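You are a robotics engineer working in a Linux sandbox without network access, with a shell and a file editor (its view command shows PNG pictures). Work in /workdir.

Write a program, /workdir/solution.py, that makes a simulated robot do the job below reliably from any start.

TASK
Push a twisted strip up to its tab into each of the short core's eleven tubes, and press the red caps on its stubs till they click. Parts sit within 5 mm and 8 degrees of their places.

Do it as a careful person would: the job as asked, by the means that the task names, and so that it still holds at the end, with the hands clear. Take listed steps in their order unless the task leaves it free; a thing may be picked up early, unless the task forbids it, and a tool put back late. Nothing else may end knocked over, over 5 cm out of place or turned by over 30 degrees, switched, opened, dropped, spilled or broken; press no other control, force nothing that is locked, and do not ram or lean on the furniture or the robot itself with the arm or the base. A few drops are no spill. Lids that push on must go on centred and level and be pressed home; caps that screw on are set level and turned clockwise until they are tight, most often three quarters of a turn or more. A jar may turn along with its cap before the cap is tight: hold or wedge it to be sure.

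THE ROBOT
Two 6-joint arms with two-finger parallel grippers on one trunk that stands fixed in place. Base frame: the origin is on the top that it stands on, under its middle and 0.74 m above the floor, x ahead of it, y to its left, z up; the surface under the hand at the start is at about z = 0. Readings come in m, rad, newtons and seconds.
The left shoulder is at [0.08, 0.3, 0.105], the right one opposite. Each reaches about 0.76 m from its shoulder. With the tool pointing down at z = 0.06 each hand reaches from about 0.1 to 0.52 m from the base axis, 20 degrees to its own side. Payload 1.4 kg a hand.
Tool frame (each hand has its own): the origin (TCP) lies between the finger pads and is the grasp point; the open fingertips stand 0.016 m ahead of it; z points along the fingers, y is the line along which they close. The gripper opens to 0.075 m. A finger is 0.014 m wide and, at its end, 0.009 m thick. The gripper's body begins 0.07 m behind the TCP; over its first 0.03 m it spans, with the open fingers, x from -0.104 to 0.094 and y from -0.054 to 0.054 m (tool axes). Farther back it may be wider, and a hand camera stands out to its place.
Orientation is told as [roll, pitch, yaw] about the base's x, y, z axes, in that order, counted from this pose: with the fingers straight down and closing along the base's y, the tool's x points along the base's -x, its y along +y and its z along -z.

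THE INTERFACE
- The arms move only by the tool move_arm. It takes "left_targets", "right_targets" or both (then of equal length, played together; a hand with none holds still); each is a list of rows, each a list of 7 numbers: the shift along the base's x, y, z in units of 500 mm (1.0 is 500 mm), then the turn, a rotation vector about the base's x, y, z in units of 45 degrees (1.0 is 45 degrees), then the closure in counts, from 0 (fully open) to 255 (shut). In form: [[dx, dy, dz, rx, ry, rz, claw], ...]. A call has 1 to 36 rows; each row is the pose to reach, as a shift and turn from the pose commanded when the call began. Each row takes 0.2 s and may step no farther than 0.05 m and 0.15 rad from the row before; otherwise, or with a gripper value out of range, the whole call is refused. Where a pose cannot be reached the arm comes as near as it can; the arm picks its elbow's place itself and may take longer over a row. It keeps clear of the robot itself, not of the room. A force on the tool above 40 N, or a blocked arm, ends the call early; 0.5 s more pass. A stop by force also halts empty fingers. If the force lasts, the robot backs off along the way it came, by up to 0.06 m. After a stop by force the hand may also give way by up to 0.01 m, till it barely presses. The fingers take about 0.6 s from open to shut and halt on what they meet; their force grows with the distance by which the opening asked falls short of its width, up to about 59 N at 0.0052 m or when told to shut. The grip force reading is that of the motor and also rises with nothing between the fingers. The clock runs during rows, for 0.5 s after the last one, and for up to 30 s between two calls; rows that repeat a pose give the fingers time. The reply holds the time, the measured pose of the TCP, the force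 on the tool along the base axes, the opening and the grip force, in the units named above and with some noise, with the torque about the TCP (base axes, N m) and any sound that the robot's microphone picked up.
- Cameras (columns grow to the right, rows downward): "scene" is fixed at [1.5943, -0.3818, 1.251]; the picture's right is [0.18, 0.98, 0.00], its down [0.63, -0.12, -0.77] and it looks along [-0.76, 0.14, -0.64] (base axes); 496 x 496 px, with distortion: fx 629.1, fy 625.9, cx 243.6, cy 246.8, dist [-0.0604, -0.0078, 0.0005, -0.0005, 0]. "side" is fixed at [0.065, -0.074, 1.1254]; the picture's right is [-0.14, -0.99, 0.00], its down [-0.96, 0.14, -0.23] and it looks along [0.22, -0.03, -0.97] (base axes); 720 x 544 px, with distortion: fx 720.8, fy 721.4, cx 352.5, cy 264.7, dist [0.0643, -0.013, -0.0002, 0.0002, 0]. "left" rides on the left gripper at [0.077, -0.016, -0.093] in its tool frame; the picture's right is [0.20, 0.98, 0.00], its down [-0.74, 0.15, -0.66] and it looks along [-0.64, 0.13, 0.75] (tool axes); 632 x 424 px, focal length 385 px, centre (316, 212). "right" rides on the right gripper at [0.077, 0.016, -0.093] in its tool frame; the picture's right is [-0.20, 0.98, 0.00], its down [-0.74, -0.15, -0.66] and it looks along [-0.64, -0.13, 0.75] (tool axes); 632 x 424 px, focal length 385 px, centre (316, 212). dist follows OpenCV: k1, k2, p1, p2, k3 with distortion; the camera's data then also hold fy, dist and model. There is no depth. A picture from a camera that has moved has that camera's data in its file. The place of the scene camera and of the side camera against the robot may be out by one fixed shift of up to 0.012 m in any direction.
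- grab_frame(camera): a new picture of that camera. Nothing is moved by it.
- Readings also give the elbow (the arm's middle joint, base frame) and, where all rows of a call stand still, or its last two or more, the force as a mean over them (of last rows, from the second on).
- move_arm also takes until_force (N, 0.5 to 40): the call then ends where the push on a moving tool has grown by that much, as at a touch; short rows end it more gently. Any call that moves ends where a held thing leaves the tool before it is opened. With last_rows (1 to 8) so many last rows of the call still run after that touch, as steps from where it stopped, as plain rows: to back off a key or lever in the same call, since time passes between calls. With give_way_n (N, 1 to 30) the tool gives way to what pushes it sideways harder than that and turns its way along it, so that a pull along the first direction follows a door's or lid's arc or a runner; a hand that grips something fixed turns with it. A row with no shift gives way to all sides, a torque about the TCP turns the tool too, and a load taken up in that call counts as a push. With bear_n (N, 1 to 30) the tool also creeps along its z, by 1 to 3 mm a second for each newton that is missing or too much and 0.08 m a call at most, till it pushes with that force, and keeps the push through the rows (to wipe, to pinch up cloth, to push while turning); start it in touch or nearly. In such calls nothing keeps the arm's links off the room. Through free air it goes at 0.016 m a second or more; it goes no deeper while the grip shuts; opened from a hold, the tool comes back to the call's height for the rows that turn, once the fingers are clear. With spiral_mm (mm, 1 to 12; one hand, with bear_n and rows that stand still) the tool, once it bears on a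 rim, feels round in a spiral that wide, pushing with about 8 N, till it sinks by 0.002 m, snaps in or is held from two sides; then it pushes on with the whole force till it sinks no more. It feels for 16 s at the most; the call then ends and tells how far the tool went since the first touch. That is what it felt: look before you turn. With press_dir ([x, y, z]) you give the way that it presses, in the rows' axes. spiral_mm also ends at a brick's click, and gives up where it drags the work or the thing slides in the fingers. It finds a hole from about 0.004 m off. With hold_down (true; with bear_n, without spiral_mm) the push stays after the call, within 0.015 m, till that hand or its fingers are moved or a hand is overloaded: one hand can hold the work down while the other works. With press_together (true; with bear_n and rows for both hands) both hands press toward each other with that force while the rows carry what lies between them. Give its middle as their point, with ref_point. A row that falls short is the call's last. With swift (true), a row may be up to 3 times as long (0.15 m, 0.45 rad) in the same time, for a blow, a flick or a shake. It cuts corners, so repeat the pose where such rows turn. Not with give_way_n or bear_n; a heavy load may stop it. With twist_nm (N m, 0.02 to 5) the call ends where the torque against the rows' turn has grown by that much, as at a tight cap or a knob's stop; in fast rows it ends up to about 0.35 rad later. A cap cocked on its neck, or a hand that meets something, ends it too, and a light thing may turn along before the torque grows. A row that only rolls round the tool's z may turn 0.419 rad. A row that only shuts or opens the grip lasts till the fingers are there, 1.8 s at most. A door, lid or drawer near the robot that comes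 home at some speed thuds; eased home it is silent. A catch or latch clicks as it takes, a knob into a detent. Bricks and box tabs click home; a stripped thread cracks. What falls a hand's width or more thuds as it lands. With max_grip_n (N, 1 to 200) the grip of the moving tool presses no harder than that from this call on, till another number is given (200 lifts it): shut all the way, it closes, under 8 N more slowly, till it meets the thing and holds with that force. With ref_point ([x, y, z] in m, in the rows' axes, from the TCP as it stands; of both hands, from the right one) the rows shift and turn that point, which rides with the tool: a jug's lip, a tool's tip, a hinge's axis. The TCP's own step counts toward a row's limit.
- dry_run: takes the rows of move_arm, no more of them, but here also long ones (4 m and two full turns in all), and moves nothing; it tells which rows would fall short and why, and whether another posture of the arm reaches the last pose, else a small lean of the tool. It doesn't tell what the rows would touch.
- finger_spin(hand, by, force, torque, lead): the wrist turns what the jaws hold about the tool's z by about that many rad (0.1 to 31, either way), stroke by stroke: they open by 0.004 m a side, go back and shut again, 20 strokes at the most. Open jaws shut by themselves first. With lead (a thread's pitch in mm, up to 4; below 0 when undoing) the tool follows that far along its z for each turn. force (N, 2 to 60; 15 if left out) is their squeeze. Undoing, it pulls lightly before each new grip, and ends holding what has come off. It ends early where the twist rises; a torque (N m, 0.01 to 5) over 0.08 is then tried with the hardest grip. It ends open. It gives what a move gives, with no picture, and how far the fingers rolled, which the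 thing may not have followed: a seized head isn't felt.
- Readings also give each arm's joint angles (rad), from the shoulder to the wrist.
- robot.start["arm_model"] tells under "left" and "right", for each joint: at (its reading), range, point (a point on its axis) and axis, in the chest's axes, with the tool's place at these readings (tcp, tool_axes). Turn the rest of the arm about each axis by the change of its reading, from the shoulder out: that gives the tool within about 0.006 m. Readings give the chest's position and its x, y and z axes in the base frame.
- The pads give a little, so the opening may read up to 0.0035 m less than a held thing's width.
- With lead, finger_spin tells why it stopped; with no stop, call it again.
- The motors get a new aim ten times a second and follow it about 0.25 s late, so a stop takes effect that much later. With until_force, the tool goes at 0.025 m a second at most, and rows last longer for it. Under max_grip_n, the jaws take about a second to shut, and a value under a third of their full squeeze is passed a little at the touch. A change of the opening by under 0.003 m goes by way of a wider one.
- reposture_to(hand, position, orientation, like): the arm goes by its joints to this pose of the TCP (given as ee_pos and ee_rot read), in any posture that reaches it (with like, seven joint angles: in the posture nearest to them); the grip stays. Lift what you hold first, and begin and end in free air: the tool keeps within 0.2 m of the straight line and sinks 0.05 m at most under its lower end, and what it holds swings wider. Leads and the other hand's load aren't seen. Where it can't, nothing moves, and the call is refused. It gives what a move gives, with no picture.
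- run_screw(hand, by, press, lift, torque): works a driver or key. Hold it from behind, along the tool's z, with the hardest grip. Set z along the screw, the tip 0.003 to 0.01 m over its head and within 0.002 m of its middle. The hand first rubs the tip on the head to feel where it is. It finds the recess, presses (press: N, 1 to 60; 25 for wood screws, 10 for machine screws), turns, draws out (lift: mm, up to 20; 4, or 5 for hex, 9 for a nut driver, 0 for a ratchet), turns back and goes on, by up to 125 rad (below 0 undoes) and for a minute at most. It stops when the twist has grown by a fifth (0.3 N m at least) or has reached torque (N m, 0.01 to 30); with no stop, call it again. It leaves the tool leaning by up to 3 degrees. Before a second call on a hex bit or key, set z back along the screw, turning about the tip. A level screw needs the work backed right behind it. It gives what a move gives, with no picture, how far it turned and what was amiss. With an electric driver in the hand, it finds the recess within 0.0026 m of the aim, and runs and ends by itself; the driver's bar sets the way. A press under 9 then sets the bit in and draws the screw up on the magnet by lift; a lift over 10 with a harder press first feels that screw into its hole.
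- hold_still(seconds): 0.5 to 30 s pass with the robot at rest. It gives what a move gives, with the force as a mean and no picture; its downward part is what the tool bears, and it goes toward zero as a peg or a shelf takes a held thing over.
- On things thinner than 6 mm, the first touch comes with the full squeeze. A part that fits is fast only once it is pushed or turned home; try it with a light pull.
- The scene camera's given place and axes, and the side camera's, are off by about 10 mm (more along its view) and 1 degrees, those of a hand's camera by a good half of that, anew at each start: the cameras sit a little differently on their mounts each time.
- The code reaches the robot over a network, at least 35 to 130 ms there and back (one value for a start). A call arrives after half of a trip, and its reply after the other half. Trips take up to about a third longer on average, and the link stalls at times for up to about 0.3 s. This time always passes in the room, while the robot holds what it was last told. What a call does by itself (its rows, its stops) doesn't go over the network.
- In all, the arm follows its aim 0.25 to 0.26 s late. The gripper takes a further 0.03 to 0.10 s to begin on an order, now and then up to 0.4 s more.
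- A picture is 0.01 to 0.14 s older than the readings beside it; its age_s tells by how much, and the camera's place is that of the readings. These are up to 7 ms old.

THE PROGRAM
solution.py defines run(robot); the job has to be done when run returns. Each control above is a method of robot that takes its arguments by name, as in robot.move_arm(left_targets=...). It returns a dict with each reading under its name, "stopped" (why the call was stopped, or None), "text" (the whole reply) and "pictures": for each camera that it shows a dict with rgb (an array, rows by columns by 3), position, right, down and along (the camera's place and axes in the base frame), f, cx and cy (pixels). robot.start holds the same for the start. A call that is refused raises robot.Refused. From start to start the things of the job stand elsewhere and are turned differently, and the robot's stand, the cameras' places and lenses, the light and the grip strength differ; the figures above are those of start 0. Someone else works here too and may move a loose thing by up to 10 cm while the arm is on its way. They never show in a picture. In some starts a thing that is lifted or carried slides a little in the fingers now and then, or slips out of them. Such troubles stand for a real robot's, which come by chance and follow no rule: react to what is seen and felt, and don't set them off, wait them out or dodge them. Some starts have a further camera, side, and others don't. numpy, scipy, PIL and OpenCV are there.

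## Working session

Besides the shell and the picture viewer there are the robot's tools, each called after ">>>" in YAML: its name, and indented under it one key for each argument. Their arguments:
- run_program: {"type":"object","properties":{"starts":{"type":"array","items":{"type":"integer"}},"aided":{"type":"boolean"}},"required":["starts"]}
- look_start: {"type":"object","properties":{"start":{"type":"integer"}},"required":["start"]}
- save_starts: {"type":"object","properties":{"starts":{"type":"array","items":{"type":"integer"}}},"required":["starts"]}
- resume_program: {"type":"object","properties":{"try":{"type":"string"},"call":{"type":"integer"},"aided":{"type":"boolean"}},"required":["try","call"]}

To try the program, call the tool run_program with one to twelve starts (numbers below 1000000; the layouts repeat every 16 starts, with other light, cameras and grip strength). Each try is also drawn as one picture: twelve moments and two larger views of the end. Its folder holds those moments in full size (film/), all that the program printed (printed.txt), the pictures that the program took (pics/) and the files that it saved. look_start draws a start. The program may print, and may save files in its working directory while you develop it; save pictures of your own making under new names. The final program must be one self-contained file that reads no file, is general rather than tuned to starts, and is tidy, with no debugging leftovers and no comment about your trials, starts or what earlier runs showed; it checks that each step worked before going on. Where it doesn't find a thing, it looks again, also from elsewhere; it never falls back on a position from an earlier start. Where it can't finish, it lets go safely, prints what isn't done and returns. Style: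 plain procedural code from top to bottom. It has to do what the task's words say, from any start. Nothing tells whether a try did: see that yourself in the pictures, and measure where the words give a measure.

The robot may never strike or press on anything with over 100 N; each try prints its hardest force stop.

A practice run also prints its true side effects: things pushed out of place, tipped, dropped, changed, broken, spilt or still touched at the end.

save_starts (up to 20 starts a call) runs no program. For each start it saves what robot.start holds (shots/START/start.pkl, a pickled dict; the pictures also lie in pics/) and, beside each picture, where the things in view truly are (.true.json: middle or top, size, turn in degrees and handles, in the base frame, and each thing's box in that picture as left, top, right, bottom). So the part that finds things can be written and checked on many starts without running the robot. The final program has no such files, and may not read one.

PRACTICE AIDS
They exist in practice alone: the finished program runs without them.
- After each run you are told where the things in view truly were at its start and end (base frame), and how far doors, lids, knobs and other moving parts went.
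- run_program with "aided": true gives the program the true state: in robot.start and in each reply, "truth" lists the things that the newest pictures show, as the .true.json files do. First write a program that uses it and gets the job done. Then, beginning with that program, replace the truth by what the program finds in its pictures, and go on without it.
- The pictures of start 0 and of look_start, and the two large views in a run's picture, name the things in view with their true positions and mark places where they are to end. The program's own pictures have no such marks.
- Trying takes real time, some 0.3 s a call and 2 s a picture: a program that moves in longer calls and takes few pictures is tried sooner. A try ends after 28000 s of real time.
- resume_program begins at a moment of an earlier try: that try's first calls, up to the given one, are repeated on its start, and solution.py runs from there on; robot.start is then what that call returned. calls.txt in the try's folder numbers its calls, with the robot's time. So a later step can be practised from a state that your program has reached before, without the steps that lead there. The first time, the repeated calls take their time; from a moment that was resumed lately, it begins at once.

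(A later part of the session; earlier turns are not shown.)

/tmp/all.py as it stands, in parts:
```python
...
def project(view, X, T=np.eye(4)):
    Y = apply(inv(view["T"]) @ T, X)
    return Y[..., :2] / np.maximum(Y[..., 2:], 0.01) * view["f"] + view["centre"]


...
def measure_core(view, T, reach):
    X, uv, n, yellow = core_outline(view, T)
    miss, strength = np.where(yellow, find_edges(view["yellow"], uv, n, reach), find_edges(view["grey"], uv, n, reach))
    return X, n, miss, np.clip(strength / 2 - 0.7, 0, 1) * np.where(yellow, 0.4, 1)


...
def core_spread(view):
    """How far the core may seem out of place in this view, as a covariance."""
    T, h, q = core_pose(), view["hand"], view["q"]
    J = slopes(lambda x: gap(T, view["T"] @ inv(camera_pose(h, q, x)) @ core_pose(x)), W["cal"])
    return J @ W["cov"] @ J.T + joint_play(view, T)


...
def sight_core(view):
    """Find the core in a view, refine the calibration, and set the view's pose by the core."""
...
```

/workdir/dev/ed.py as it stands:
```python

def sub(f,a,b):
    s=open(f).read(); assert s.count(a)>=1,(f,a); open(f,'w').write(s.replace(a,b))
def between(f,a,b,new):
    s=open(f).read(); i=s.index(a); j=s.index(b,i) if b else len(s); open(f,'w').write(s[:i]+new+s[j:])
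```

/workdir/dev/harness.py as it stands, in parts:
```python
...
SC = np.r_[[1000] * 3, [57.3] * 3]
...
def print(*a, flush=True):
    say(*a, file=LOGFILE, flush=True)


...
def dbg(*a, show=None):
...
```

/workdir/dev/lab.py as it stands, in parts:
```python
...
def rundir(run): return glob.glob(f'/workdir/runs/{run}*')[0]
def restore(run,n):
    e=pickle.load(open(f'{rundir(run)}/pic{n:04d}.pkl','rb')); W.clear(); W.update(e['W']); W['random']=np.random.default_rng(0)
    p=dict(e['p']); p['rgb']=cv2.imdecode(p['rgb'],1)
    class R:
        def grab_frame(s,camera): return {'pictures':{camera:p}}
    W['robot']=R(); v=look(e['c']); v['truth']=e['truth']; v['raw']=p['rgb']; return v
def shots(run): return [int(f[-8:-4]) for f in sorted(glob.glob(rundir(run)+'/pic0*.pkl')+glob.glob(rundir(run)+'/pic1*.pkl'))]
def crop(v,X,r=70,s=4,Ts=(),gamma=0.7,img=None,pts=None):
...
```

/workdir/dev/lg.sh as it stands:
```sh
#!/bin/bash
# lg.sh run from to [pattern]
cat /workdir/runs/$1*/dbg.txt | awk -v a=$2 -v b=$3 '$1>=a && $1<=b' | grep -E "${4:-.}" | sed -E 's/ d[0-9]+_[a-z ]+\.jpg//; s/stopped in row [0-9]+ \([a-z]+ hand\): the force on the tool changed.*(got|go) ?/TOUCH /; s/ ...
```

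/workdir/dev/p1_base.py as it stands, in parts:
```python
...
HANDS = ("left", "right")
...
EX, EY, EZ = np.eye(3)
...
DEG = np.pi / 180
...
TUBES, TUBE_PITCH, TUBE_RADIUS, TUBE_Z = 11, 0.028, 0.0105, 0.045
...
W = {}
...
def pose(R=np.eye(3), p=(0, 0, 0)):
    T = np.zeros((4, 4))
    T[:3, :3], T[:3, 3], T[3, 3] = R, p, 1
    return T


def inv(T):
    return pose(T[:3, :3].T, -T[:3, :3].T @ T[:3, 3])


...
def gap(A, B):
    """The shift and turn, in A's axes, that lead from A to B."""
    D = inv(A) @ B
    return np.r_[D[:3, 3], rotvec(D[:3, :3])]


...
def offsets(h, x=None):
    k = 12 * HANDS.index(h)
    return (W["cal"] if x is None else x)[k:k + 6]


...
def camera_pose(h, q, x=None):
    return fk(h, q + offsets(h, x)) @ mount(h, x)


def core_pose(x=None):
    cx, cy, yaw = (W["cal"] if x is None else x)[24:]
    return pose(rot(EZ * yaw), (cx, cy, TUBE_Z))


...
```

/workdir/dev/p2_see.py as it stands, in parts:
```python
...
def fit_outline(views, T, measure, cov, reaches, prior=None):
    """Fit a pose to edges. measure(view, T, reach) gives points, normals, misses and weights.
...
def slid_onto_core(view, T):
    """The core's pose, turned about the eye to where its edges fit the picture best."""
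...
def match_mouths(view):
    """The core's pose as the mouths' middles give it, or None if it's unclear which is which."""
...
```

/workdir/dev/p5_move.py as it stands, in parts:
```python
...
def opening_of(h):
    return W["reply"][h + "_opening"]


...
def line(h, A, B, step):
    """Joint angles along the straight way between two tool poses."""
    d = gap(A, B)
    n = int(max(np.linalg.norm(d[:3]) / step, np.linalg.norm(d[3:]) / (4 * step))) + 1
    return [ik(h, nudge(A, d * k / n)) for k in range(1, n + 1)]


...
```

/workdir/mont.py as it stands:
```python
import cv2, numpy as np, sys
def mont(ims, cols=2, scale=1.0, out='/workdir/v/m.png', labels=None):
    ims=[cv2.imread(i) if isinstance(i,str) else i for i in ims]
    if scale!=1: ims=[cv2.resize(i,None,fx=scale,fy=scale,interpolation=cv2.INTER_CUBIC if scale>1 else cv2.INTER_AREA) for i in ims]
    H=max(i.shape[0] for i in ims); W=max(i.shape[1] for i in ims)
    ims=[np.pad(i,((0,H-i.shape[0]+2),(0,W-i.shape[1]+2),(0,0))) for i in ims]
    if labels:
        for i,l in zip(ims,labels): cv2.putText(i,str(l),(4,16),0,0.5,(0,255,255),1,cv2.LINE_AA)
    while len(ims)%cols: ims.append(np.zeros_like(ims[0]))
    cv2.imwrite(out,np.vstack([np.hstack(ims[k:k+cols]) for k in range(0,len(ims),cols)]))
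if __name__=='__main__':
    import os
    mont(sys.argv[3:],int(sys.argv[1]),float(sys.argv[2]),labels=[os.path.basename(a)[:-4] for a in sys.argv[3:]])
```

```bash
cd /workdir/dev; cat p2_see.py
```

```text
# ---------------------------------------------------------------- pictures

def make_view(h, picture, opening):
    q = ik(h, given_pose(picture) @ inv(W["mount"][h]))
    rgb = cv2.GaussianBlur(picture["rgb"].astype(np.float32), (0, 0), 0.7)
    view = {"hand": h, "q": q, "T": camera_pose(h, q), "rgb": rgb, "grey": rgb.mean(2),
            "f": picture["f"], "centre": np.array([picture["cx"], picture["cy"]])}
    hidden = np.ones(rgb.shape[:2], np.uint8)
    hidden[1:-1, 1:-1] = 0
    for part in hand_parts(opening):
        cover(view, hidden, apply(fk(h, q + offsets(h)), part))
    view["free"] = 1 - cv2.dilate(hidden, np.ones((7, 7))).astype(np.float32)
    add_colours(view)
    return view


def hand_parts(opening):
    """The fingers and their rail as convex pieces, each given by its corners in the tool frame."""
    parts = [np.array(list(itertools.product((-0.098, 0.010), (-0.053, 0.053), (-0.068, -0.096))))]
    for side in (1, -1):
        for pair in zip(FINGER, FINGER[1:]):
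            parts.append(np.array([(x, side * (opening / 2 + y), z) for z, back, thick in pair
                                   for x in (back, 0.008) for y in (0, thick)]))
    return parts


def cover(view, mask, corners):
    """Paint a convex body into a mask."""
    if apply(inv(view["T"]), corners)[:, 2].min() > 0.005:
        cv2.fillConvexPoly(mask, cv2.convexHull(np.round(project(view, corners)).astype(np.int32)), 1)


def project(view, X, T=np.eye(4)):
    Y = apply(inv(view["T"]) @ T, X)
    return Y[..., :2] / np.maximum(Y[..., 2:], 0.01) * view["f"] + view["centre"]


def on_plane(view, uv, z):
    """Where the rays through pixels meet the level plane at height z."""
    uv = np.asarray(uv, float)
    rays = np.concatenate([(uv - view["centre"]) / view["f"], np.ones(uv.shape[:-1] + (1,))], -1)
    rays = rays @ view["T"][:3, :3].T
    return view["T"][:3, 3] + rays * (z - view["T"][2, 3]) / np.minimum(rays[..., 2:], -1e-3)


def sample(image, uv):
    """Values between pixels; zero outside the picture."""
    flat = np.clip(uv, -9, 9999).reshape(-1, 2).astype(np.float32)
    rows = np.resize(flat, (len(flat) // 1024 + 1, 1024, 2))
    values = cv2.remap(image, rows, None, cv2.INTER_LINEAR).reshape((-1,) + image.shape[2:])
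    return values[:len(flat)].reshape(uv.shape[:-1] + image.shape[2:])


def edge_normals(view, T, X, along, outward):
    """Pixels of edge points, and the normals there that point to the side of `outward`."""
    uv = project(view, X, T)
    n = unit(project(view, X + 1e-4 * along, T) - uv)[:, ::-1] * (1, -1)
    return uv, n * np.sign(np.sum(n * (project(view, X + 1e-4 * outward, T) - uv), 1))[:, None]


def find_edges(image, uv, n, reach):
    """How far along each normal the image rises most steeply, and by how much a pixel."""
    s = np.arange(-reach - 0.5, reach + 0.6, 0.25)
    values = sample(image, uv[:, None] + s[:, None] * n[:, None])
    rise, s = values[:, 4:] - values[:, :-4], s[2:-2]
    if rise.ndim == 3:
        rise = np.linalg.norm(rise, axis=2)
    best = np.argmax(rise * np.exp(-0.5 * (s / reach) ** 2), 1)
    strength = rise[np.arange(len(best)), best]
    weight = np.clip(rise - 0.5 * strength[:, None], 0, None) * (abs(s - s[best, None]) < 1.6) + 1e-9
    return weight @ s / weight.sum(1), strength


def edge_slopes(view, T, X, n):
    """How edge points move along their normals, in pixels, as T is nudged."""
    C = inv(view["T"]) @ T
    Y = apply(C, X)
    pull = np.c_[n, -np.sum(n * Y[:, :2], 1) / Y[:, 2]] * view["f"] / Y[:, 2:] @ C[:3, :3]
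    return np.c_[pull, np.cross(X, pull)]


def fit_outline(views, T, measure, cov, reaches, prior=None):
    """Fit a pose to edges. measure(view, T, reach) gives points, normals, misses and weights.

    A seventh unknown is the swelling of outlines by blur. Returns the pose, what the pictures
    alone tell about it (an information matrix) and the share of edge points that agree.
    """
    prior = T if prior is None else prior
    stiffness = np.zeros((7, 7))
    stiffness[:6, :6], stiffness[6, 6] = np.linalg.inv(cov), 1 / 0.3 ** 2
    swell, info, agree = 0.0, np.zeros((7, 7)), 0.0
    for reach in reaches:
        found = [(view,) + measure(view, T, reach) for view in views]
        J = np.vstack([np.c_[edge_slopes(v, T, X, n), np.ones(len(X))] for v, X, n, _, _ in found])
        miss = np.concatenate([f[3] for f in found]) - swell
        trust = np.concatenate([f[4] for f in found])
        x = np.zeros(7)
        for scale in (0.5, 0.3, 0.2):
            weight = trust / (1 + ((miss - J @ x) / (0.2 + scale * reach)) ** 2) ** 2
            info = J.T @ (J * weight[:, None])
            pull = J.T @ (weight * miss) - stiffness @ np.r_[gap(prior, T), swell]
            x = np.linalg.solve(info + stiffness, pull)
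        agree = np.sum((abs(miss - J @ x) < 0.8) & (trust > 0)) / max(len(miss), 20)
        T, swell = nudge(T, x), swell + x[6]
    info = info[:6, :6] - np.outer(info[:6, 6], info[6, :6]) / (info[6, 6] + stiffness[6, 6])
    return T, info, agree


# ---------------------------------------------------------------- the core

def core_edges():
    """Points on the mouths, round the label and along the dark seams in the yellow bands.

    For each: its place, its direction, the way to the bright side, and whether that is the yellow side.
    """
    a = np.arange(28) * 2 * np.pi / 28
    ring = np.tile(np.c_[0 * a, np.cos(a), np.sin(a)], (TUBES, 1))
    edges = [np.c_[np.repeat(MOUTHS, 28, 0) + TUBE_RADIUS * ring, np.cross(EX, ring), ring, np.zeros(len(ring))]]
    x0, x1, y0, y1, z = LABEL
    corners = [(x0, y0), (x1, y0), (x1, y1), (x0, y1)]
    lines = [(p, q, 0.0025, 0) for p, q in zip(corners, corners[1:] + corners[:1])]
    for x, side in itertools.product(SEAMS, (1, -1)):
        lines.append(((x + 0.0023 * side, side * SEAM_END), (x + 0.0023 * side, -side * SEAM_END), 0.009, 1))
        lines.append(((x + 0.0075 + 0.004 * side, side * SEAM_END), (x + 0.0075 - 0.004 * side, side * SEAM_END), 0.002, 1))
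    for p, q, step, yellow in lines:
        p, d = np.r_[p, z], np.r_[np.subtract(q, p), 0]
        for s in np.linspace(0.06, 0.94, int(np.linalg.norm(d) / step)):
            edges.append(np.r_[p + s * d, unit(d), np.cross(EZ, unit(d)), yellow])
    return np.split(np.vstack(edges), (3, 6, 9), 1)


CORE_EDGES = core_edges()


def core_outline(view, T):
    """The core's edge points that nothing hides, with their pixels, normals and kind."""
    X, along, bright, yellow = CORE_EDGES
    uv, n = edge_normals(view, T, X, along, bright)
    tabs = np.zeros(view["grey"].shape, np.uint8)
    for mouth in MOUTHS[W["filled"]]:
        cover(view, tabs, apply(T, mouth + list(itertools.product((-0.023, 0), (-0.003, 0.003), (-0.014, 0.012)))))
    use = (sample(view["free"], uv) > 0.99) & (sample(tabs, uv) == 0)
    use &= (X[:, 0] > 0) | (unit(apply(inv(T), view["T"][:3, 3]) - X)[:, 0] < -0.2)
    return X[use], uv[use], n[use], yellow[use, 0] > 0


def measure_core(view, T, reach):
    X, uv, n, yellow = core_outline(view, T)
    miss, strength = np.where(yellow, find_edges(view["yellow"], uv, n, reach), find_edges(view["grey"], uv, n, reach))
    return X, n, miss, np.clip(strength / 2 - 0.7, 0, 1) * np.where(yellow, 0.4, 1)


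def slid_onto_core(view, T):
    """The core's pose, turned about the eye to where its edges fit the picture best."""
    _, uv, n, yellow = core_outline(view, T)
    shifts = np.array(list(itertools.product(np.arange(-21, 22, 1.5), repeat=2)))
    spots = uv + shifts[:, None]
    rises = [sample(view[kind], spots + 1.5 * n) - sample(view[kind], spots - 1.5 * n) for kind in ("yellow", "grey")]
    score = np.sqrt(np.clip(np.where(yellow, *rises), 0, 25)).sum(1)
    u, v = shifts[np.argmax(score * np.exp(-0.5 * np.sum(shifts ** 2, 1) / 60 ** 2))] / view["f"]
    return nudge(view["T"], (0, 0, 0, -v, u, 0)) @ inv(view["T"]) @ T


def dark_ovals(view):
    """Middle and longer axis, in pixels, of all that looks like a tube's mouth."""
    ovals = []
    for level in np.geomspace(130, 10, 26):
        outlines = cv2.findContours((view["grey"] < level).astype(np.uint8), cv2.RETR_LIST,
                                    cv2.CHAIN_APPROX_NONE)[0]
        for c in outlines:
            if not 20 < len(c) < 300 or cv2.contourArea(c, True) > -35:
                continue
            middle, (a, b), angle = cv2.fitEllipse(c)
            if not 0 < b < 4 * a or any(np.hypot(*(o[:2] - middle)) < a / 2 for o in ovals):
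                continue
            radii = np.hypot(*((c[:, 0] - middle) @ rot(EZ * angle * DEG)[:2, :2] / (a / 2, b / 2)).T)
            if np.std(radii) * a / 2 < 0.5 + 0.01 * a and abs(radii.mean() - 1) < 0.03:
                ovals.append(np.array([*middle, b]))
    return np.array(ovals).reshape(-1, 3)


def row_of_mouths(view):
    """Pixels and places of the longest evenly spaced row of mouths, from left to right."""
    ovals = dark_ovals(view)
    X = on_plane(view, ovals[:, :2], TUBE_Z)
    size = ovals[:, 2] * apply(inv(view["T"]), X)[:, 2] / view["f"]
    keep = (size > 0.013) & (size < 0.034)
    uv, X, best = ovals[keep, :2], X[keep], []
    for i, j in itertools.permutations(range(len(X)), 2):
        d = X[j] - X[i]
        if abs(np.linalg.norm(d) - TUBE_PITCH) > 0.01 or d[1] > -abs(d[0]):
            continue
        row = [i, j]
        while len(row) <= TUBES:
            off = np.linalg.norm(X - (2 * X[row[-1]] - X[row[-2]]), axis=1)
            if off.min() > 0.005:
                break
            row.append(off.argmin())
        best = max(best, row, key=len)
    return uv[best], X[best]


def core_spread(view):
    """How far the core may seem out of place in this view, as a covariance."""
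    T, h, q = core_pose(), view["hand"], view["q"]
    J = slopes(lambda x: gap(T, view["T"] @ inv(camera_pose(h, q, x)) @ core_pose(x)), W["cal"])
    return J @ W["cov"] @ J.T + joint_play(view, T)


def match_mouths(view):
    """The core's pose as the mouths' middles give it, or None if it's unclear which is which."""
    uv, X = row_of_mouths(view)
    if len(uv) < 5:
        return None
    T, cov = core_pose(), core_spread(view)
    place = 5 - apply(inv(T), X)[:, 1] / TUBE_PITCH - np.arange(len(X))
    first = 0 if len(uv) == TUBES else int(round(place.mean()))
    if len(uv) != TUBES and (cov[1, 1] > 0.005 ** 2 or not 0 <= first <= TUBES - len(uv)):
        return None
    mouths, x = MOUTHS[first:first + len(uv)], np.zeros(6)
    for _ in range(6):
        J = slopes(lambda d: project(view, mouths, nudge(T, d)).ravel(), x)
        miss = (uv - project(view, mouths, nudge(T, x))).ravel() + J @ x
        x = np.linalg.solve(J.T @ J + np.linalg.inv(cov), J.T @ miss)
    return nudge(T, x)


def sight_core(view):
    """Find the core in a view, refine the calibration, and set the view's pose by the core."""
    spread = 4 * core_spread(view)
    guesses = [T for T in (core_pose(), slid_onto_core(view, core_pose()), match_mouths(view)) if T is not None]
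    fits = [fit_outline([view], T, measure_core, spread, (5, 4, 3, 2, 1.5, 1.5), core_pose()) for T in guesses]
    T, info, agree = max(fits, key=lambda fit: fit[2])
    noise = np.linalg.inv(info + np.eye(6)) + np.diag([0.0002] * 3 + [0.002] * 3) ** 2
    W["dbg"] = np.array([f[2] for f in fits]), np.sqrt(np.diag(noise)) * SC  #DBG
    if agree < 0.62 or np.trace(noise[:3, :3]) > 0.004 ** 2:
        return False
    h, q, seen = view["hand"], view["q"], inv(view["T"]) @ T
    learn(lambda x: gap(core_pose(x), camera_pose(h, q, x) @ seen), noise + joint_play(view, T))
    view["T"] = core_pose() @ inv(seen)
    return True
```

```bash
cd /workdir/dev; cat lab.py; cat > t70.py <<'E'
from lab import *
run=sys.argv[1]; a,b=int(sys.argv[2]),int(sys.argv[3])
for f in sorted(glob.glob(rundir(run)+'/pic0*.pkl')):
    n=int(f[-8:-4])
    if a<=n<=b:
        v=restore(run,n); h=v['hand']; before=W['cal'].copy(); T0=v['T'].copy(); sp=np.sqrt(np.diag(core_spread(v)))*SC
        ok=sight_core(v)
        print(n,h[0],ok,W['dbg'][0].round(2),'noise',W['dbg'][1].round(1),'eye',(T0[:3,3]).round(2),'d',(gap(T0,v['T'])*SC).round(1),'off',(offsets(h)/DEG).round(1),'mnt',(W['cal'][12*HANDS.index(h)+6:][:6]*SC).round(1))
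E
python t70.py 022_start27 0 32 | sed 's/  */ /g'
```

```text
import sys,pickle,glob,os,time; sys.path.insert(0,'/workdir'); sys.path.insert(0,'/workdir/dev')
from mont import mont
src=''.join(open(f).read() for f in sorted(glob.glob('/workdir/dev/p[0-9]*_*.py')))
exec(compile(src,'/tmp/all.py','exec')); open('/tmp/all.py','w').write(src)
np.set_printoptions(precision=3,suppress=True,linewidth=200); SC=np.r_[[1000]*3,[57.3]*3]
def dbg(*a,show=None): print(*[x.round(3) if isinstance(x,np.ndarray) else round(x,4) if isinstance(x,float) else x for x in a])
def rundir(run): return glob.glob(f'/workdir/runs/{run}*')[0]
def restore(run,n):
    e=pickle.load(open(f'{rundir(run)}/pic{n:04d}.pkl','rb')); W.clear(); W.update(e['W']); W['random']=np.random.default_rng(0)
    p=dict(e['p']); p['rgb']=cv2.imdecode(p['rgb'],1)
    class R:
        def grab_frame(s,camera): return {'pictures':{camera:p}}
    W['robot']=R(); v=look(e['c']); v['truth']=e['truth']; v['raw']=p['rgb']; return v
def shots(run): return [int(f[-8:-4]) for f in sorted(glob.glob(rundir(run)+'/pic0*.pkl')+glob.glob(rundir(run)+'/pic1*.pkl'))]
def crop(v,X,r=70,s=4,Ts=(),gamma=0.7,img=None,pts=None):
    c=project(v,np.array(X,float)); M=np.array([[s,0,s*(r-c[0])],[0,s,s*(r-c[1])]])
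    src=v['raw'][:,:,::-1] if img is None else np.dstack([np.clip(img,0,255)]*3)
    im=cv2.warpAffine((255*(src/255)**gamma).astype(np.uint8),M,(2*r*s,2*r*s),flags=cv2.INTER_CUBIC)
    for T in Ts:
        T,me=T if isinstance(T,tuple) else (T,measure_strip)
        P,n,miss,w=me(v,T,1.5)
        for u,m,k in zip(project(v,P,T)@M[:,:2].T+M[:,2],miss,w): cv2.circle(im,tuple(np.round(u*8).astype(int).tolist()),9,(0,0,255) if k<0.3 or abs(m)>1 else (0,255,255),-1,cv2.LINE_AA,3)
    if pts is not None:
        for u in project(v,pts)@M[:,:2].T+M[:,2]: cv2.circle(im,tuple(np.round(u*8).astype(int).tolist()),9,(255,255,0),-1,cv2.LINE_AA,3)
    return im
5 l True [0.28 0.28 0.9 ] noise [0.7 1. 0.8 0.2 0.3 0.2] eye [0.15 0.17 0.27] d [ 5. -0.3 4.2 -1.6 0.3 2.3] off [-0. -0.1 -0. -0.4 -2.1 1.2] mnt [ 0.3 -0.4 1. -0.1 0.1 0.2]
7 l False [0.23 0.34] noise [0.4 0.2 0.3 0.2 0.3 0.3] eye [ 0.18 -0.08 0.18] d [0. 0. 0. 0. 0. 0.] off [-0. -0.1 -0. -0.4 -2.1 1.2] mnt [ 0.3 -0.4 1. -0.1 0.1 0.2]
9 l True [0.41 0.79] noise [0.5 0.9 0.7 0.2 0.3 0.2] eye [0.26 0.08 0.19] d [12.6 3.3 29.1 -0.9 -5.9 2.6] off [ 0.2 2.1 -1.8 0.7 0.9 6.5] mnt [ 6.9 5.6 14.9 0.2 -0. 0.5]
11 l True [0.29 0.7 0.63] noise [1.2 1. 0.9 0.2 0.3 0.3] eye [ 0.19 -0.01 0.18] d [-11.2 4.9 -5.9 2.7 0.3 0.3] off [ 0.3 -0.4 -0.2 0.5 2.1 6.7] mnt [ 2.3 8.7 22.9 1.3 0.5 0.9]
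13 l True [0.26 0.92 0.92] noise [0.3 0.2 0.4 0.2 0.3 0.2] eye [ 0.24 -0.15 0.31] d [-6.5 -5.1 -3.9 -2.3 -0.1 -0.4] off [ 0.8 0.4 -0.6 0.4 1.5 6.9] mnt [ 0.9 9.4 12.6 1.1 0.5 0.6]
15 l True [0.92 0.91 0.92] noise [0.3 0.2 0.2 0.1 0.2 0.2] eye [ 0.16 -0.1 0.23] d [ -3.3 -11.7 -3.4 -1.4 -0.5 0.1] off [ 0.2 1.6 -1.7 0.4 1.2 6.7] mnt [ 1. 7. 11.6 0.8 0.6 0.6]
17 l True [0.8 0.8 0.81] noise [0.4 0.9 0.7 0.2 0.3 0.2] eye [0.26 0.09 0.22] d [ 3.3 -4. 3. -0.8 -0.6 -0.4] off [ 0.5 1.3 -1.3 0.4 1.7 6.9] mnt [ 3. 7.3 11. 0.6 0.6 0.5]
19 r True [0.35 0.91 0.91] noise [0.3 0.2 0.3 0.2 0.2 0.1] eye [ 0.17 -0.29 0.24] d [10.6 0.1 9.2 -1.2 -1.9 1.1] off [ 0.1 -0.2 -0.1 -0.9 0.4 2.4] mnt [ 6. -1.1 6.9 -0.1 -0.2 -0.1]
22 r True [0.87 0.88] noise [0.2 0.2 0.2 0.1 0.2 0.1] eye [ 0.19 -0.23 0.19] d [-17.8 2.6 12.3 0. 2.1 -0.8] off [ 0.3 1.6 -2.7 0.4 0.6 1.3] mnt [ 2. -4. 15.9 -0.2 0.4 0.4]
24 r True [0.47 0.94 0.94] noise [0.3 0.2 0.3 0.2 0.2 0.1] eye [ 0.26 -0.25 0.27] d [-8. -2.2 -0.7 0.5 0.9 -0.3] off [ 0.3 0.5 -1.8 0.1 0.1 1. ] mnt [-1. -3.6 18.5 0. 0.3 0.3]
26 r True [0.94 0.94 0.94] noise [0.2 0.2 0.2 0.1 0.2 0.1] eye [ 0.27 -0.13 0.19] d [ 0.2 1.8 -2.1 0.4 -0.6 0.1] off [-0.1 0.3 -1.3 -0.1 0.1 1.1] mnt [-0.8 -1.7 15.4 0.1 0.2 0.3]
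28 r True [0.89 0.89 0.89] noise [0.2 0.2 0.3 0.1 0.2 0.1] eye [ 0.27 -0.3 0.19] d [-1.4 0.6 0.3 -0.7 -0.1 -0. ] off [-0.2 0.3 -1.2 -0.3 0. 1. ] mnt [-0.9 -1.6 15.1 -0. 0.1 0.3]
30 r True [0.95 0.95 0.95] noise [0.3 0.2 0.4 0.2 0.3 0.1] eye [ 0.26 -0.27 0.28] d [-0.8 1.1 0.6 0.1 0.2 0. ] off [-0.2 0.3 -1.1 -0.4 -0. 1. ] mnt [-1.2 -1.4 14.7 0. 0.1 0.3]
32 l False [0. 0.] noise [1000. 1000. 1000. 57.3 57.3 57.3] eye [0.26 0.22 0.27] d [0. 0. 0. 0. 0. 0.] off [ 0.8 2.6 -3. 0.7 1.4 6.5] mnt [ 2.2 6.3 13.6 0.7 0.5 0.6]
```

```bash
cd /workdir/dev; cat > t71.py <<'E'
from lab import *
for run in sys.argv[1:]:
    out=[]
    for n in shots(run):
        v=restore(run,n); h=v['hand']; held=W['held'][h] is not None
        if sight_core(v) and W['dbg'][0].max()>0.75:
            out.append(dict(n=n,h=h,q=v['q'],seen=inv(v['T'])@core_pose(),noise=W['dbg'][1]/SC,agree=W['dbg'][0].max(),held=held,opening=opening_of(h)))
    pickle.dump((out,W['mount'],W['cal']),open(f'/tmp/f/sight_{run}.pkl','wb')); print(run,len(out),flush=True)
E
(python t71.py 022_start27 022_start22 022_start25 022_start18 019_start16 019_start19 > /tmp/a.txt & python t71.py 022_start45 022_start23 022_start24 022_start37 019_start28 019_start29 > /tmp/b.txt; wait); cat /tmp/a.txt /tmp/b.txt
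cat > t72.py <<'E'
from lab import *
from scipy.optimize import least_squares
def load(run):
    out,W['mount'],W['cal']=pickle.load(open(f'/tmp/f/sight_{run}.pkl','rb')); return out
arm = np.r_[np.array([0.7, 1.2, 1.0, 1.5, 1.6, 1.6]) * DEG, 0.004, 0.004, 0.008, [0.5 * DEG] * 3]
def fit(out):
    sig=np.r_[arm,arm,0.3,0.3,0.3]; x0=np.r_[np.zeros(24),W['cal'][24:]]
    def raw(x): return np.array([gap(core_pose(x),camera_pose(o['h'],o['q'],x)@o['seen']) for o in out])
    N=np.array([np.hypot(o['noise'],[0.001]*3+[0.004]*3) for o in out])
    r=least_squares(lambda x:np.r_[(raw(x)/N).ravel(),(x-x0)/sig],W['cal'],loss='soft_l1')
    return r.x,raw(r.x)
if __name__=='__main__':
  for f in sorted(glob.glob('/tmp/f/sight_*.pkl')):
    run=f[13:-4]; out=load(run); x,res=fit(out)
    for k,h in enumerate(HANDS):
        m=np.array([o['h']==h for o in out])
        print(run,h[0],m.sum(),'off',(x[12*k:][:6]/DEG).round(1),'mnt',(x[12*k+6:][:6]*SC).round(1),'rms',(np.sqrt((res[m]**2).mean(0))*SC).round(1))
E
python t72.py | sed 's/  */ /g'
```

```text
022_start27 49
022_start22 100
022_start25 106
022_start18 98
019_start16 111
019_start19 107
022_start45 99
022_start23 110
022_start24 92
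022_start37 90
019_start28 140
019_start29 99
019_start16 l 35 off [-0. 0.3 0.1 -1.9 1.7 -0.8] mnt [ -6.4 1.6 -12.6 -0.5 0.2 0.3] rms [1. 0.6 0.6 0.1 0.1 0.1]
019_start16 r 76 off [-0.4 0.4 -0.5 0.6 1.8 1.5] mnt [-0.2 1.8 -7.5 -0.2 -0.4 -0.1] rms [0.5 0.6 0.3 0.1 0.1 0.1]
019_start19 l 40 off [-0. 0.2 0.1 -1.1 -1.6 -1.9] mnt [-5.3 -2. 3.1 -0.4 0.6 0.4] rms [0.8 0.8 1.2 0.2 0.1 0.2]
019_start19 r 67 off [-0.6 0.5 -0.7 -0.4 -1.2 1.5] mnt [ 2.8 3.9 -6.2 -0.7 -0.7 -0.4] rms [0.8 0.6 0.8 0.2 0.2 0.1]
019_start28 l 62 off [-0.2 0.4 -0.4 -1.3 0.5 4.3] mnt [ 1.4 0.9 0.4 0.2 -0.4 -0.1] rms [0.6 0.9 0.7 0.1 0.1 0.2]
019_start28 r 78 off [-0.1 0.8 -0.7 -0.5 0.2 -1.5] mnt [ 2.3 3.9 4. -0.7 -0.1 -0.3] rms [0.6 0.6 0.9 0.2 0.1 0.1]
019_start29 l 33 off [ 1.1 0.4 0.5 -0.6 1.8 -0.6] mnt [-1.9 2.9 4.6 -0.5 0.1 0.1] rms [0.6 0.6 1.1 0.2 0.2 0.1]
019_start29 r 66 off [ 0.7 0.3 -0.6 -0.8 1.2 -0.2] mnt [-2.8 2.2 -3.3 -0.5 0. 0.1] rms [0.5 0.6 0.4 0.1 0.1 0.1]
022_start18 l 40 off [ 0.1 0.7 -0.2 0.1 0.2 1.5] mnt [ 0.4 3.2 -5.9 -0.6 0.2 0.3] rms [0.7 0.9 1. 0.2 0.1 0.1]
022_start18 r 58 off [-0.3 0.4 -0.1 0.2 -0.9 -2.9] mnt [ 5.7 -1.9 -2.8 -0.5 0.1 -0.3] rms [0.8 1. 1. 0.2 0.2 0.2]
022_start22 l 27 off [1.1 1.3 0.1 5.6 1. 4.7] mnt [ 0.6 -4.8 4.6 -0.4 0.2 0.4] rms [1.1 0.6 0.6 0.2 0.1 0.1]
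022_start22 r 73 off [-0.1 0.8 -0. 4. -2.1 -1.3] mnt [ 3.6 0.1 0.2 -0.2 -0.2 -0.6] rms [0.7 0.6 0.7 0.2 0.3 0.1]
022_start23 l 51 off [ 1.1 0.6 0.4 1.2 0.8 -1.1] mnt [ 1.1 2.2 9.9 0.3 -0.2 -0.4] rms [1.1 0.9 1. 0.1 0.1 0.2]
022_start23 r 59 off [-0.2 0.1 0. -0.3 -2.1 0.8] mnt [ 2.6 -5. -6.6 0.2 0.1 0. ] rms [0.7 0.6 0.3 0.2 0.2 0.2]
022_start24 l 32 off [ 0.3 0.7 -0. 0.3 0.4 -2.3] mnt [ 0.8 4. 6.3 -0.4 0.6 0.1] rms [0.8 0.5 1. 0.1 0.2 0.1]
022_start24 r 60 off [-0.5 0.5 -0.3 0.4 0.4 1.9] mnt [ 1.1 -3.2 -4.8 0.3 -0.4 -0.2] rms [0.7 0.6 0.4 0.1 0.1 0.1]
022_start25 l 70 off [-0.3 -0. 0.2 0.6 -1.2 1.4] mnt [ 1. -1. 3.9 -0.3 -0.1 -0. ] rms [0.5 0.7 0.4 0.1 0.2 0.1]
022_start25 r 36 off [ 0.7 0.8 -0.6 0.9 1.6 -1.1] mnt [ 2.9 -5. 7.9 -0.1 -0.2 -0.5] rms [0.6 0.8 1.1 0.2 0.2 0.1]
022_start27 l 7 off [ 0.2 1.6 -2.1 1.2 0.1 5.4] mnt [-1.4 1.6 11.5 0.4 0.1 0.4] rms [1.6 7.4 1.2 0.2 0.3 0.4]
022_start27 r 42 off [ 0.1 0.4 -0.9 -0.6 -0.1 0.6] mnt [-0.9 -1.3 11.9 -0.1 -0. 0.1] rms [0.5 0.7 0.6 0.2 0.1 0.2]
022_start37 l 52 off [ 0.2 0.1 -0.1 -1.7 -1.9 0. ] mnt [-1.5 -0.1 3.4 0.4 0.1 0.1] rms [0.6 0.6 0.6 0.1 0.2 0.1]
022_start37 r 38 off [ 0.8 0.4 -0.6 -2.7 -0.3 -3.6] mnt [ 0.8 4.6 -3.2 -0.4 0.1 -0.2] rms [0.6 0.5 0.6 0.1 0.1 0.1]
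022_start45 l 53 off [ 1. 0.4 0.5 -0.7 1.5 0.3] mnt [-0.8 0.1 -6.6 -0.2 0.2 0.3] rms [0.8 0.4 0.8 0.1 0.1 0.1]
022_start45 r 46 off [ 0.6 0.1 -0.5 -0.7 1.2 -0.3] mnt [ 1.5 -3.9 -2.3 -0.1 -0.1 -0.2] rms [0.6 0.7 0.6 0.1 0.2 0.1]
```

```bash
cd /workdir/dev; cat > t73.py <<'E'
from t72 import *
out=load('022_start27'); x,res=fit(out)
for o,r in zip(out,res):
    if o['h']=='left': print(o['n'],round(o['agree'],2),(r*SC).round(1))
ims=[]
for n in (7,9,11,17):
    v=restore('022_start27',n); sight_core(v)
    im=np.ascontiguousarray(v['raw'][:,:,::-1]); im=cv2.resize(im,None,fx=1.2,fy=1.2)
    P,nn,miss,w=measure_core(v,core_pose(),1.5)
    for u,m,k in zip(project(v,P,core_pose())*1.2,miss,w): cv2.circle(im,tuple(np.round(u).astype(int).tolist()),1,(0,0,255) if k<0.2 or abs(m)>1 else (0,255,255),-1)
    ims.append(im)
cv2.imwrite('/workdir/v/m.png',np.vstack([np.hstack(ims[:2]),np.hstack(ims[2:])]))
E
python t73.py
```

```text
5 0.9 [ 1.4 -2.2  0.2 -0.1  0.2 -0.5]
9 0.79 [ 0.3 13.1  0.6 -0.2 -0.2 -0.1]
13 0.92 [-2.7 -0.3 -3.1  0.1 -0.1 -0. ]
15 0.92 [ 0.8 -0.   0.5 -0.1  0.1 -0.3]
17 0.81 [-1.1 13.8  0.  -0.1 -0.8  0.1]
42 0.76 [-0.9 -1.8  0.3  0.2  0.2  0.1]
101 0.77 [ 2.1  3.  -0.3  0.4  0.3  0.8]
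```

View /workdir/v/m.png

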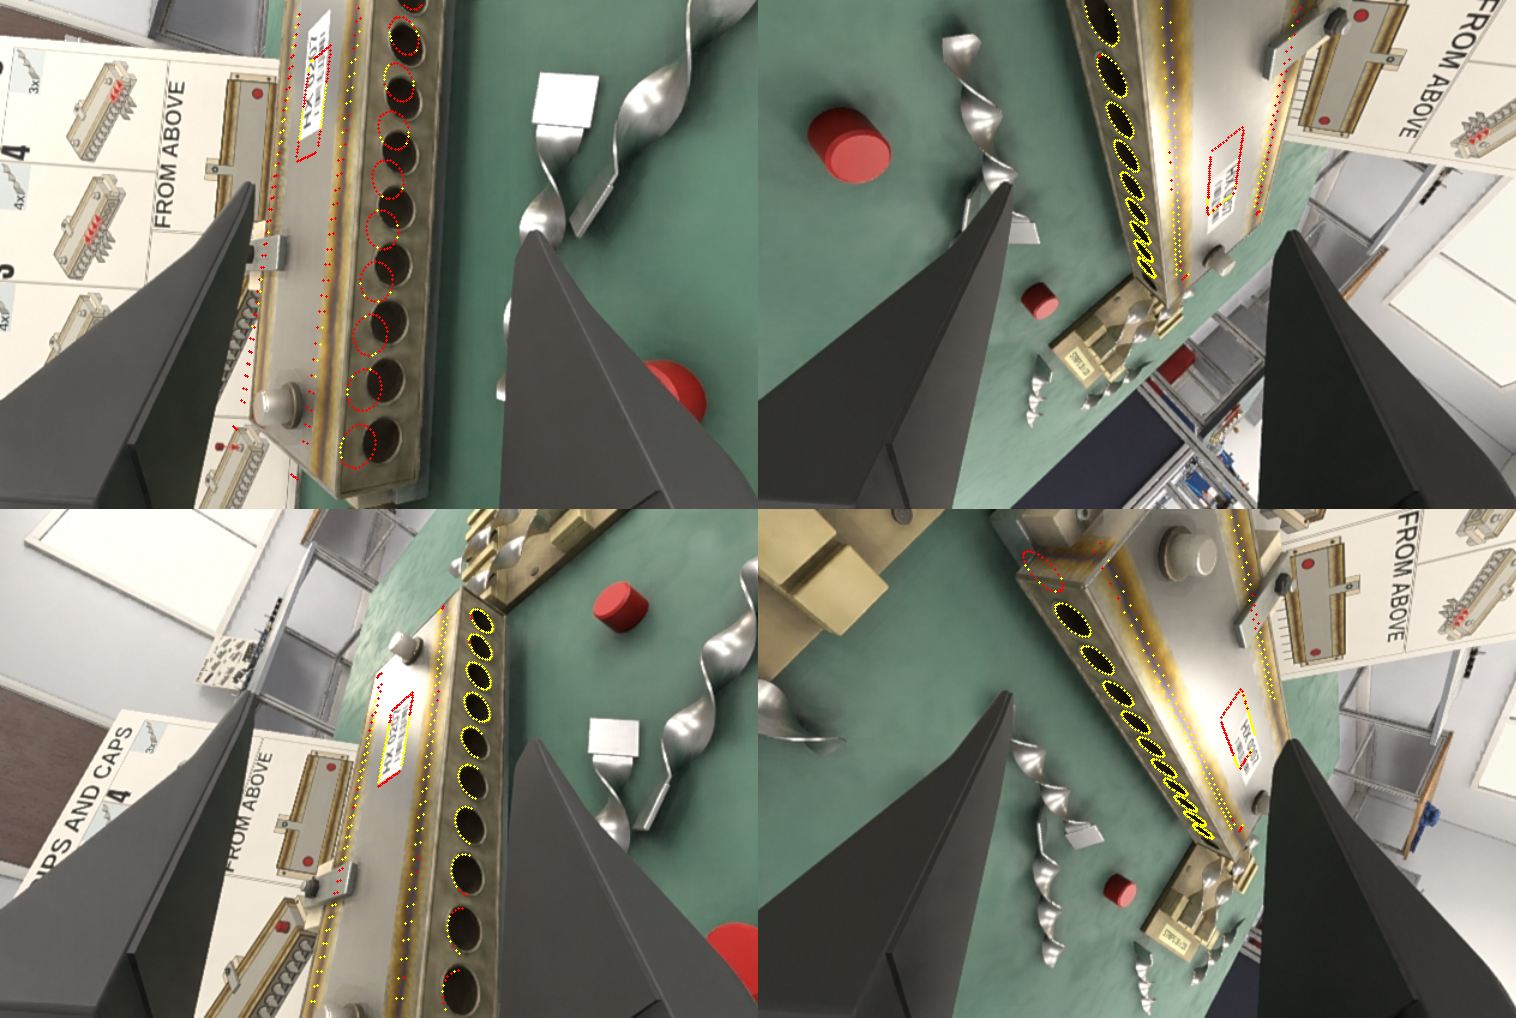

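```bash
cd /workdir/dev; python - <<'E'
from ed import *
sub('p2_see.py','''    """The core's pose as the mouths' middles give it, or None if it's unclear which is which."""''','''    """The core's pose as the mouths' middles give it, or None if too few of them show."""''')
sub('p2_see.py','''    first = 0 if len(uv) == TUBES else int(round(place.mean()))
    if len(uv) != TUBES and (cov[1, 1] > 0.005 ** 2 or not 0 <= first <= TUBES - len(uv)):
        return None
''','''    first = int(np.clip(round(place.mean()), 0, max(TUBES - len(uv), 0)))
    if len(uv) > TUBES or len(uv) < TUBES and cov[1, 1] > TUBE_PITCH ** 2:
        return None
''')
between('p2_see.py','def sight_core(','    h, q, seen = view','''def sight_core(view):
    """Find the core in a view, refine the calibration, and set the view's pose by the core.

    The fit must be clearly better than those that lie whole tubes to the side of it.
    """
    def fits(guesses):
        found = [fit_outline([view], T, measure_core, spread, (5, 4, 3, 2, 1.5, 1.5), core_pose()) for T in guesses]
        return sorted(found, key=lambda fit: -fit[2])

    spread = 4 * core_spread(view)
    best = fits(T for T in (core_pose(), slid_onto_core(view, core_pose()), match_mouths(view)) if T is not None)[0]
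    asides = [best[0] @ pose(p=k * TUBE_PITCH * EY) for k in (-2, -1, 1, 2)]
    rivals = fits(T for T in asides if abs(gap(core_pose(), T)[1]) < 3 * spread[1, 1] ** 0.5 + 0.008)
    (T, info, agree), *rivals = sorted([best] + rivals, key=lambda fit: -fit[2])
    noise = np.linalg.inv(info + np.eye(6)) + np.diag([0.0002] * 3 + [0.002] * 3) ** 2
    W["dbg"] = np.array([agree] + [f[2] for f in rivals]), np.sqrt(np.diag(noise)) * SC  #DBG
    if agree < max([0.62] + [fit[2] + 0.04 for fit in rivals]) or np.trace(noise[:3, :3]) > 0.004 ** 2:
        return False
''')
E
cat > t74.py <<'E'
from t72 import *
for run in sys.argv[1:]:
    xt,_=fit(load(run)); state=None; line=[]
    last=[int(l.split()[0]) for l in open(rundir(run)+'/dbg.txt') if ' found ' in l][-1]
    for n in shots(run):
        if n>last: break
        v=restore(run,n)
        if state: W['cal'],W['cov']=state; v['T']=camera_pose(v['hand'],v['q'])
        ok=sight_core(v); state=W['cal'],W['cov']; a=W['dbg'][0]
        e=gap(core_pose(xt),camera_pose(v['hand'],v['q'],xt)@inv(v['T'])@core_pose())
        line.append(f"{v['hand'][0]}{'+' if ok else '-'}{a[0]*100:.0f}/{a[1]*100 if len(a)>1 else 0:.0f}"+(f"!{np.linalg.norm(e[:3])*1000:.0f}" if ok and np.linalg.norm(e[:3])>0.003 else ''))
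    print(run[-2:],' '.join(line),flush=True)
E
(python t74.py 022_start27 022_start22 022_start25 022_start18 019_start16 019_start19 > /tmp/a.txt & python t74.py 022_start45 022_start23 022_start24 022_start37 019_start28 019_start29 > /tmp/b.txt; wait); cat /tmp/a.txt /tmp/b.txt
```

```text
27 l+90/77 l+92/85!6 l+94/77!12 l+83/0!9 l+96/0!4 l+93/0 l+94/0!12 r+91/79 r+88/82 r+95/0 r+93/0 r+89/0 r+95/0
22 l-23/20 l-32/28 l-29/27 l-30/30 l-23/22 l+87/78 l+94/81 l+95/0 l+84/0 l+95/0 l+90/0 r+96/84 r+96/86 r+97/0 r+96/0 r+94/0 r+93/0
25 l-31/29 l+95/83 l+96/86 l+94/84 l+97/0 l+98/0 l+96/0 r+97/85 r+96/88 r+96/0 r+96/0 r+97/0 r+97/0
18 l+92/78 l-88/84 l+91/87 l+96/83 l+97/86 l+92/0 r+95/82 r+97/90 r+98/88 r+98/0 r+94/0!3 r+97/0
16 l+95/84 l+89/81 l+96/86 l+94/0 l+97/0 l+93/0 r+94/81 r+96/85 r+97/0 r+96/0 r+97/0 r+97/0
19 l+93/79 l+91/84 l+95/81 l+96/0 l+97/0 l+95/0 r+94/82 r+95/86!3 r+97/84 r+97/0 r+97/0 r+91/0
45 l+92/76!4 l+92/86 l+90/81 l+91/81 l+94/0 l+90/0 r+91/77 r+94/83 r+93/0 r+96/0 r+94/0 r+96/0
23 l+88/75!5 l+89/78 l+90/82 l+85/0 l+93/0 l+86/0 r+93/84 r+98/86 r+98/0 r+97/0 r+97/0 r+97/0
24 l-45/44 l+95/83 l+94/79 l+94/82 l+92/0 l+97/0 l+93/0 r+93/81 r+94/83 r+97/0 r+98/0 r+95/0 r+97/0
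37 l-38/34 l+92/80 l+91/82 l+88/0 l+95/0 l+95/0 l+94/0 r+91/78 r+89/83 r+97/88 r+89/0 r+96/0 r+96/0
28 l+97/82 l+88/80!3 l+88/0 l+97/0 l+97/85 l+97/0 l+97/0 l+77/0 r+91/78 r+93/82 r+92/0 r+91/0 r+92/0 r+88/0!3
29 l+86/77 l+93/85 l+93/83 l+92/0 l+96/0 l+93/0 r+89/78 r+92/82 r+95/0 r+96/0 r+91/0 r+93/0
```

```bash
cd /workdir/dev; W=150 ./lg.sh 022_start45 356 442 | grep -v "head pan.*]$" | grep -v "sim " | cut -c1-135; W=150 ./lg.sh 022_start45 472 520 "grip|off|enter|in " | cut -c1-135
```

```text
356 chose 6 right [0.213,-0.145,0.007] -37.38 -75.26 False 
358 close True 209.8 [0.213,-0.146,0.009] -38 -73.8
358 plan -0.00144 (-0.063, 0, -3, 1, 0.005, 0.034, -74) False 
361 down 2.394 [-0.288,-0.542,0.002] [2.6, -1.7, 11.0] 
362 at grasp [0.1,-0.2,-3.3,0.4,0.2,-0.0] 
363 shut 0.0215 56.2 True [-0.1,1.0,-3.3,0.3,0.2,-0.0] 
368 grip True 119 218 [0.7,-0.5,1.2,-0.0,1.6,-0.8] [-0.096,0.227,0.176]
368 off 140.1 1.697 2.792 
373 grip True 93 150 [-0.3,0.1,-0.6,1.8,0.4,-0.1] [-0.143,0.228,0.176]
373 enter None True 93.58 0.9879 2.092 [-1.6, -1.0, -0.3] 
374 in None 35.3 37.68 [-2.2, -0.2, -0.5] 
383 tab held False 0 [-4.5,-3.2,-2.1,1.1,-0.8,-0.7] 
383 squared False [-4.9, -0.4, 13.1] [26.0,-3.2,-24.3,1.1,-0.8,-0.7] 
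387 tab True 0.2466 [-34.1,-2.1,-1.4,31.0,-0.0,0.0] []
389 tab True 0.4628 [-32.0,-2.1,-1.4,-9.7,-0.0,0.0] []
391 tab True 0.3205 [-36.1,-1.3,-1.4,69.1,0.0,-0.0] []
394 tab held False 0 [-2.6,0.7,-0.5,0.1,-0.6,0.2] 
394 squared False [0.2, -1.2, 2.0] [23.3,0.7,-19.3,0.1,-0.6,0.2] 
398 tab True 0.2712 [-33.0,-2.2,-1.5,30.8,-0.0,0.1] []
400 tab True 0.5723 [-27.9,-2.0,-1.4,-29.7,-0.0,0.0] []
402 tab True 0.2593 [-38.4,-2.1,-1.5,66.4,0.0,0.1] []
402 chose 6 right [0.272,-0.295,0.01] -161.7 42.67 True 
404 close True 215.3 [0.273,-0.294,0.009] -161 46.61
404 plan 0.0003311 (-0.063, 8, 35, -1, 0.001, 0.029, 39) True 
408 down -0.1459 [-0.3,-1.2,0.2] [-6.1, -0.8, 13.4] 
409 at grasp [0.003,-0.278,-0.325,-0.082,-0.021,0.21] 
410 shut 0.0008 56.2 True [0.192,-0.19,-0.051,0.388,-0.286,0.017] 
415 down -1.505 [0.6,1.3,0.0] [1.2, -0.5, 5.0] 
416 laid [0.186,-0.19,0.01] -31.32 2.544e-14 0.0008 
418 chose 6 right [0.186,-0.19,0.01] -31.32 2.544e-14 False 
420 close True 193.7 [0.186,-0.19,0.01] -31.65 0.3323
420 plan 0.0002667 (-0.063, 0, 5, 1, 0.007, 0.014, 0) False 
425 down -0.2866 [0.106,-0.617,-0.016] [0.3, -0.8, -0.2] 
426 at grasp [-0.102,0.407,-0.494,0.118,-0.342,-0.256] 
427 shut 0.0025 56.4 True [-0.111,0.397,-0.484,0.12,-0.229,-0.258] 
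432 grip True 85 270 [-1.1,-0.7,3.4,-0.1,-1.3,-0.6] [-0.081,0.261,0.126]
434 grip True 99 246 [-2.2,-1.4,3.1,0.9,-1.5,-2.2] [-0.097,0.244,0.193]
434 give up True [0.212,-0.185,0.052] 
439 down -0.2359 [0.5,0.614,0.0] [2.1, -0.2, 17.7] 
440 laid [0.23,-0.156,0.01] -2.367 -5.852e-13 0.0018 
442 chose 6 right [0.353,-0.318,0.026] -82.38 60.84 False 
484 grip True 167 276 [0.5,-0.4,1.0,-0.8,0.2,-0.3] [-0.072,0.177,0.188]
484 off 140.5 2.097 2.152 
490 grip True 121 248 [-1.1,0.3,-1.0,0.2,0.9,0.6] [-0.095,0.171,0.198]
490 enter None True 117.7 2.348 18.24 [-7.7, 4.5, 0.8] 
492 grip True 140 262 [-0.3,0.4,-0.8,-0.1,1.0,0.8] [-0.092,0.17,0.194]
492 off 120.5 3.353 10.49 
497 grip True 152 274 [0.311,0.065,-0.463,-0.899,0.462,0.213] [-0.08,0.177,0.189]
497 off 132.9 0.09744 2.543 
499   >> TOUCH 
500 grip True 134 244 [-0.221,-0.336,0.489,-0.327,-0.189,-0.459] [-0.097,0.176,0.189]
500 enter TOUCH True 116.1 1.243 0.1098 [1.1, 0.9, 0.0] 
502 grip True 153 282 [0.012,-0.367,0.36,0.251,-0.895,-0.194] [-0.074,0.174,0.188]
502 off 138.4 1.196 2.153 
505   >> TOUCH 
506 grip True 133 248 [0.307,-0.077,-0.284,0.262,-0.248,-0.198] [-0.097,0.176,0.188]
506 enter TOUCH True 115.9 1.878 0.9878 [0.1, 1.5, 0.6] 
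508 grip True 168 282 [0.346,-0.111,-0.531,-0.071,-0.716,-0.017] [-0.075,0.176,0.188]
508 off 137.7 0.2399 2.213 
512   >> TOUCH 
513 grip True 137 246 [-0.057,0.051,0.27,-0.379,-0.136,0.132] [-0.095,0.176,0.189]
513 enter TOUCH True 117.6 1.731 1.856 [0.3, -0.1, 1.6] 
```

```bash
cd /workdir; python mont.py 2 0.55 runs/022_start45/d0373_grip.jpg runs/022_start45/d0389_tab.jpg runs/022_start45/d0400_tab.jpg runs/022_start45/d0432_grip.jpg runs/022_start45/d0490_grip.jpg runs/022_start45/d0500_grip.jpg
```

```text
(no output)
```

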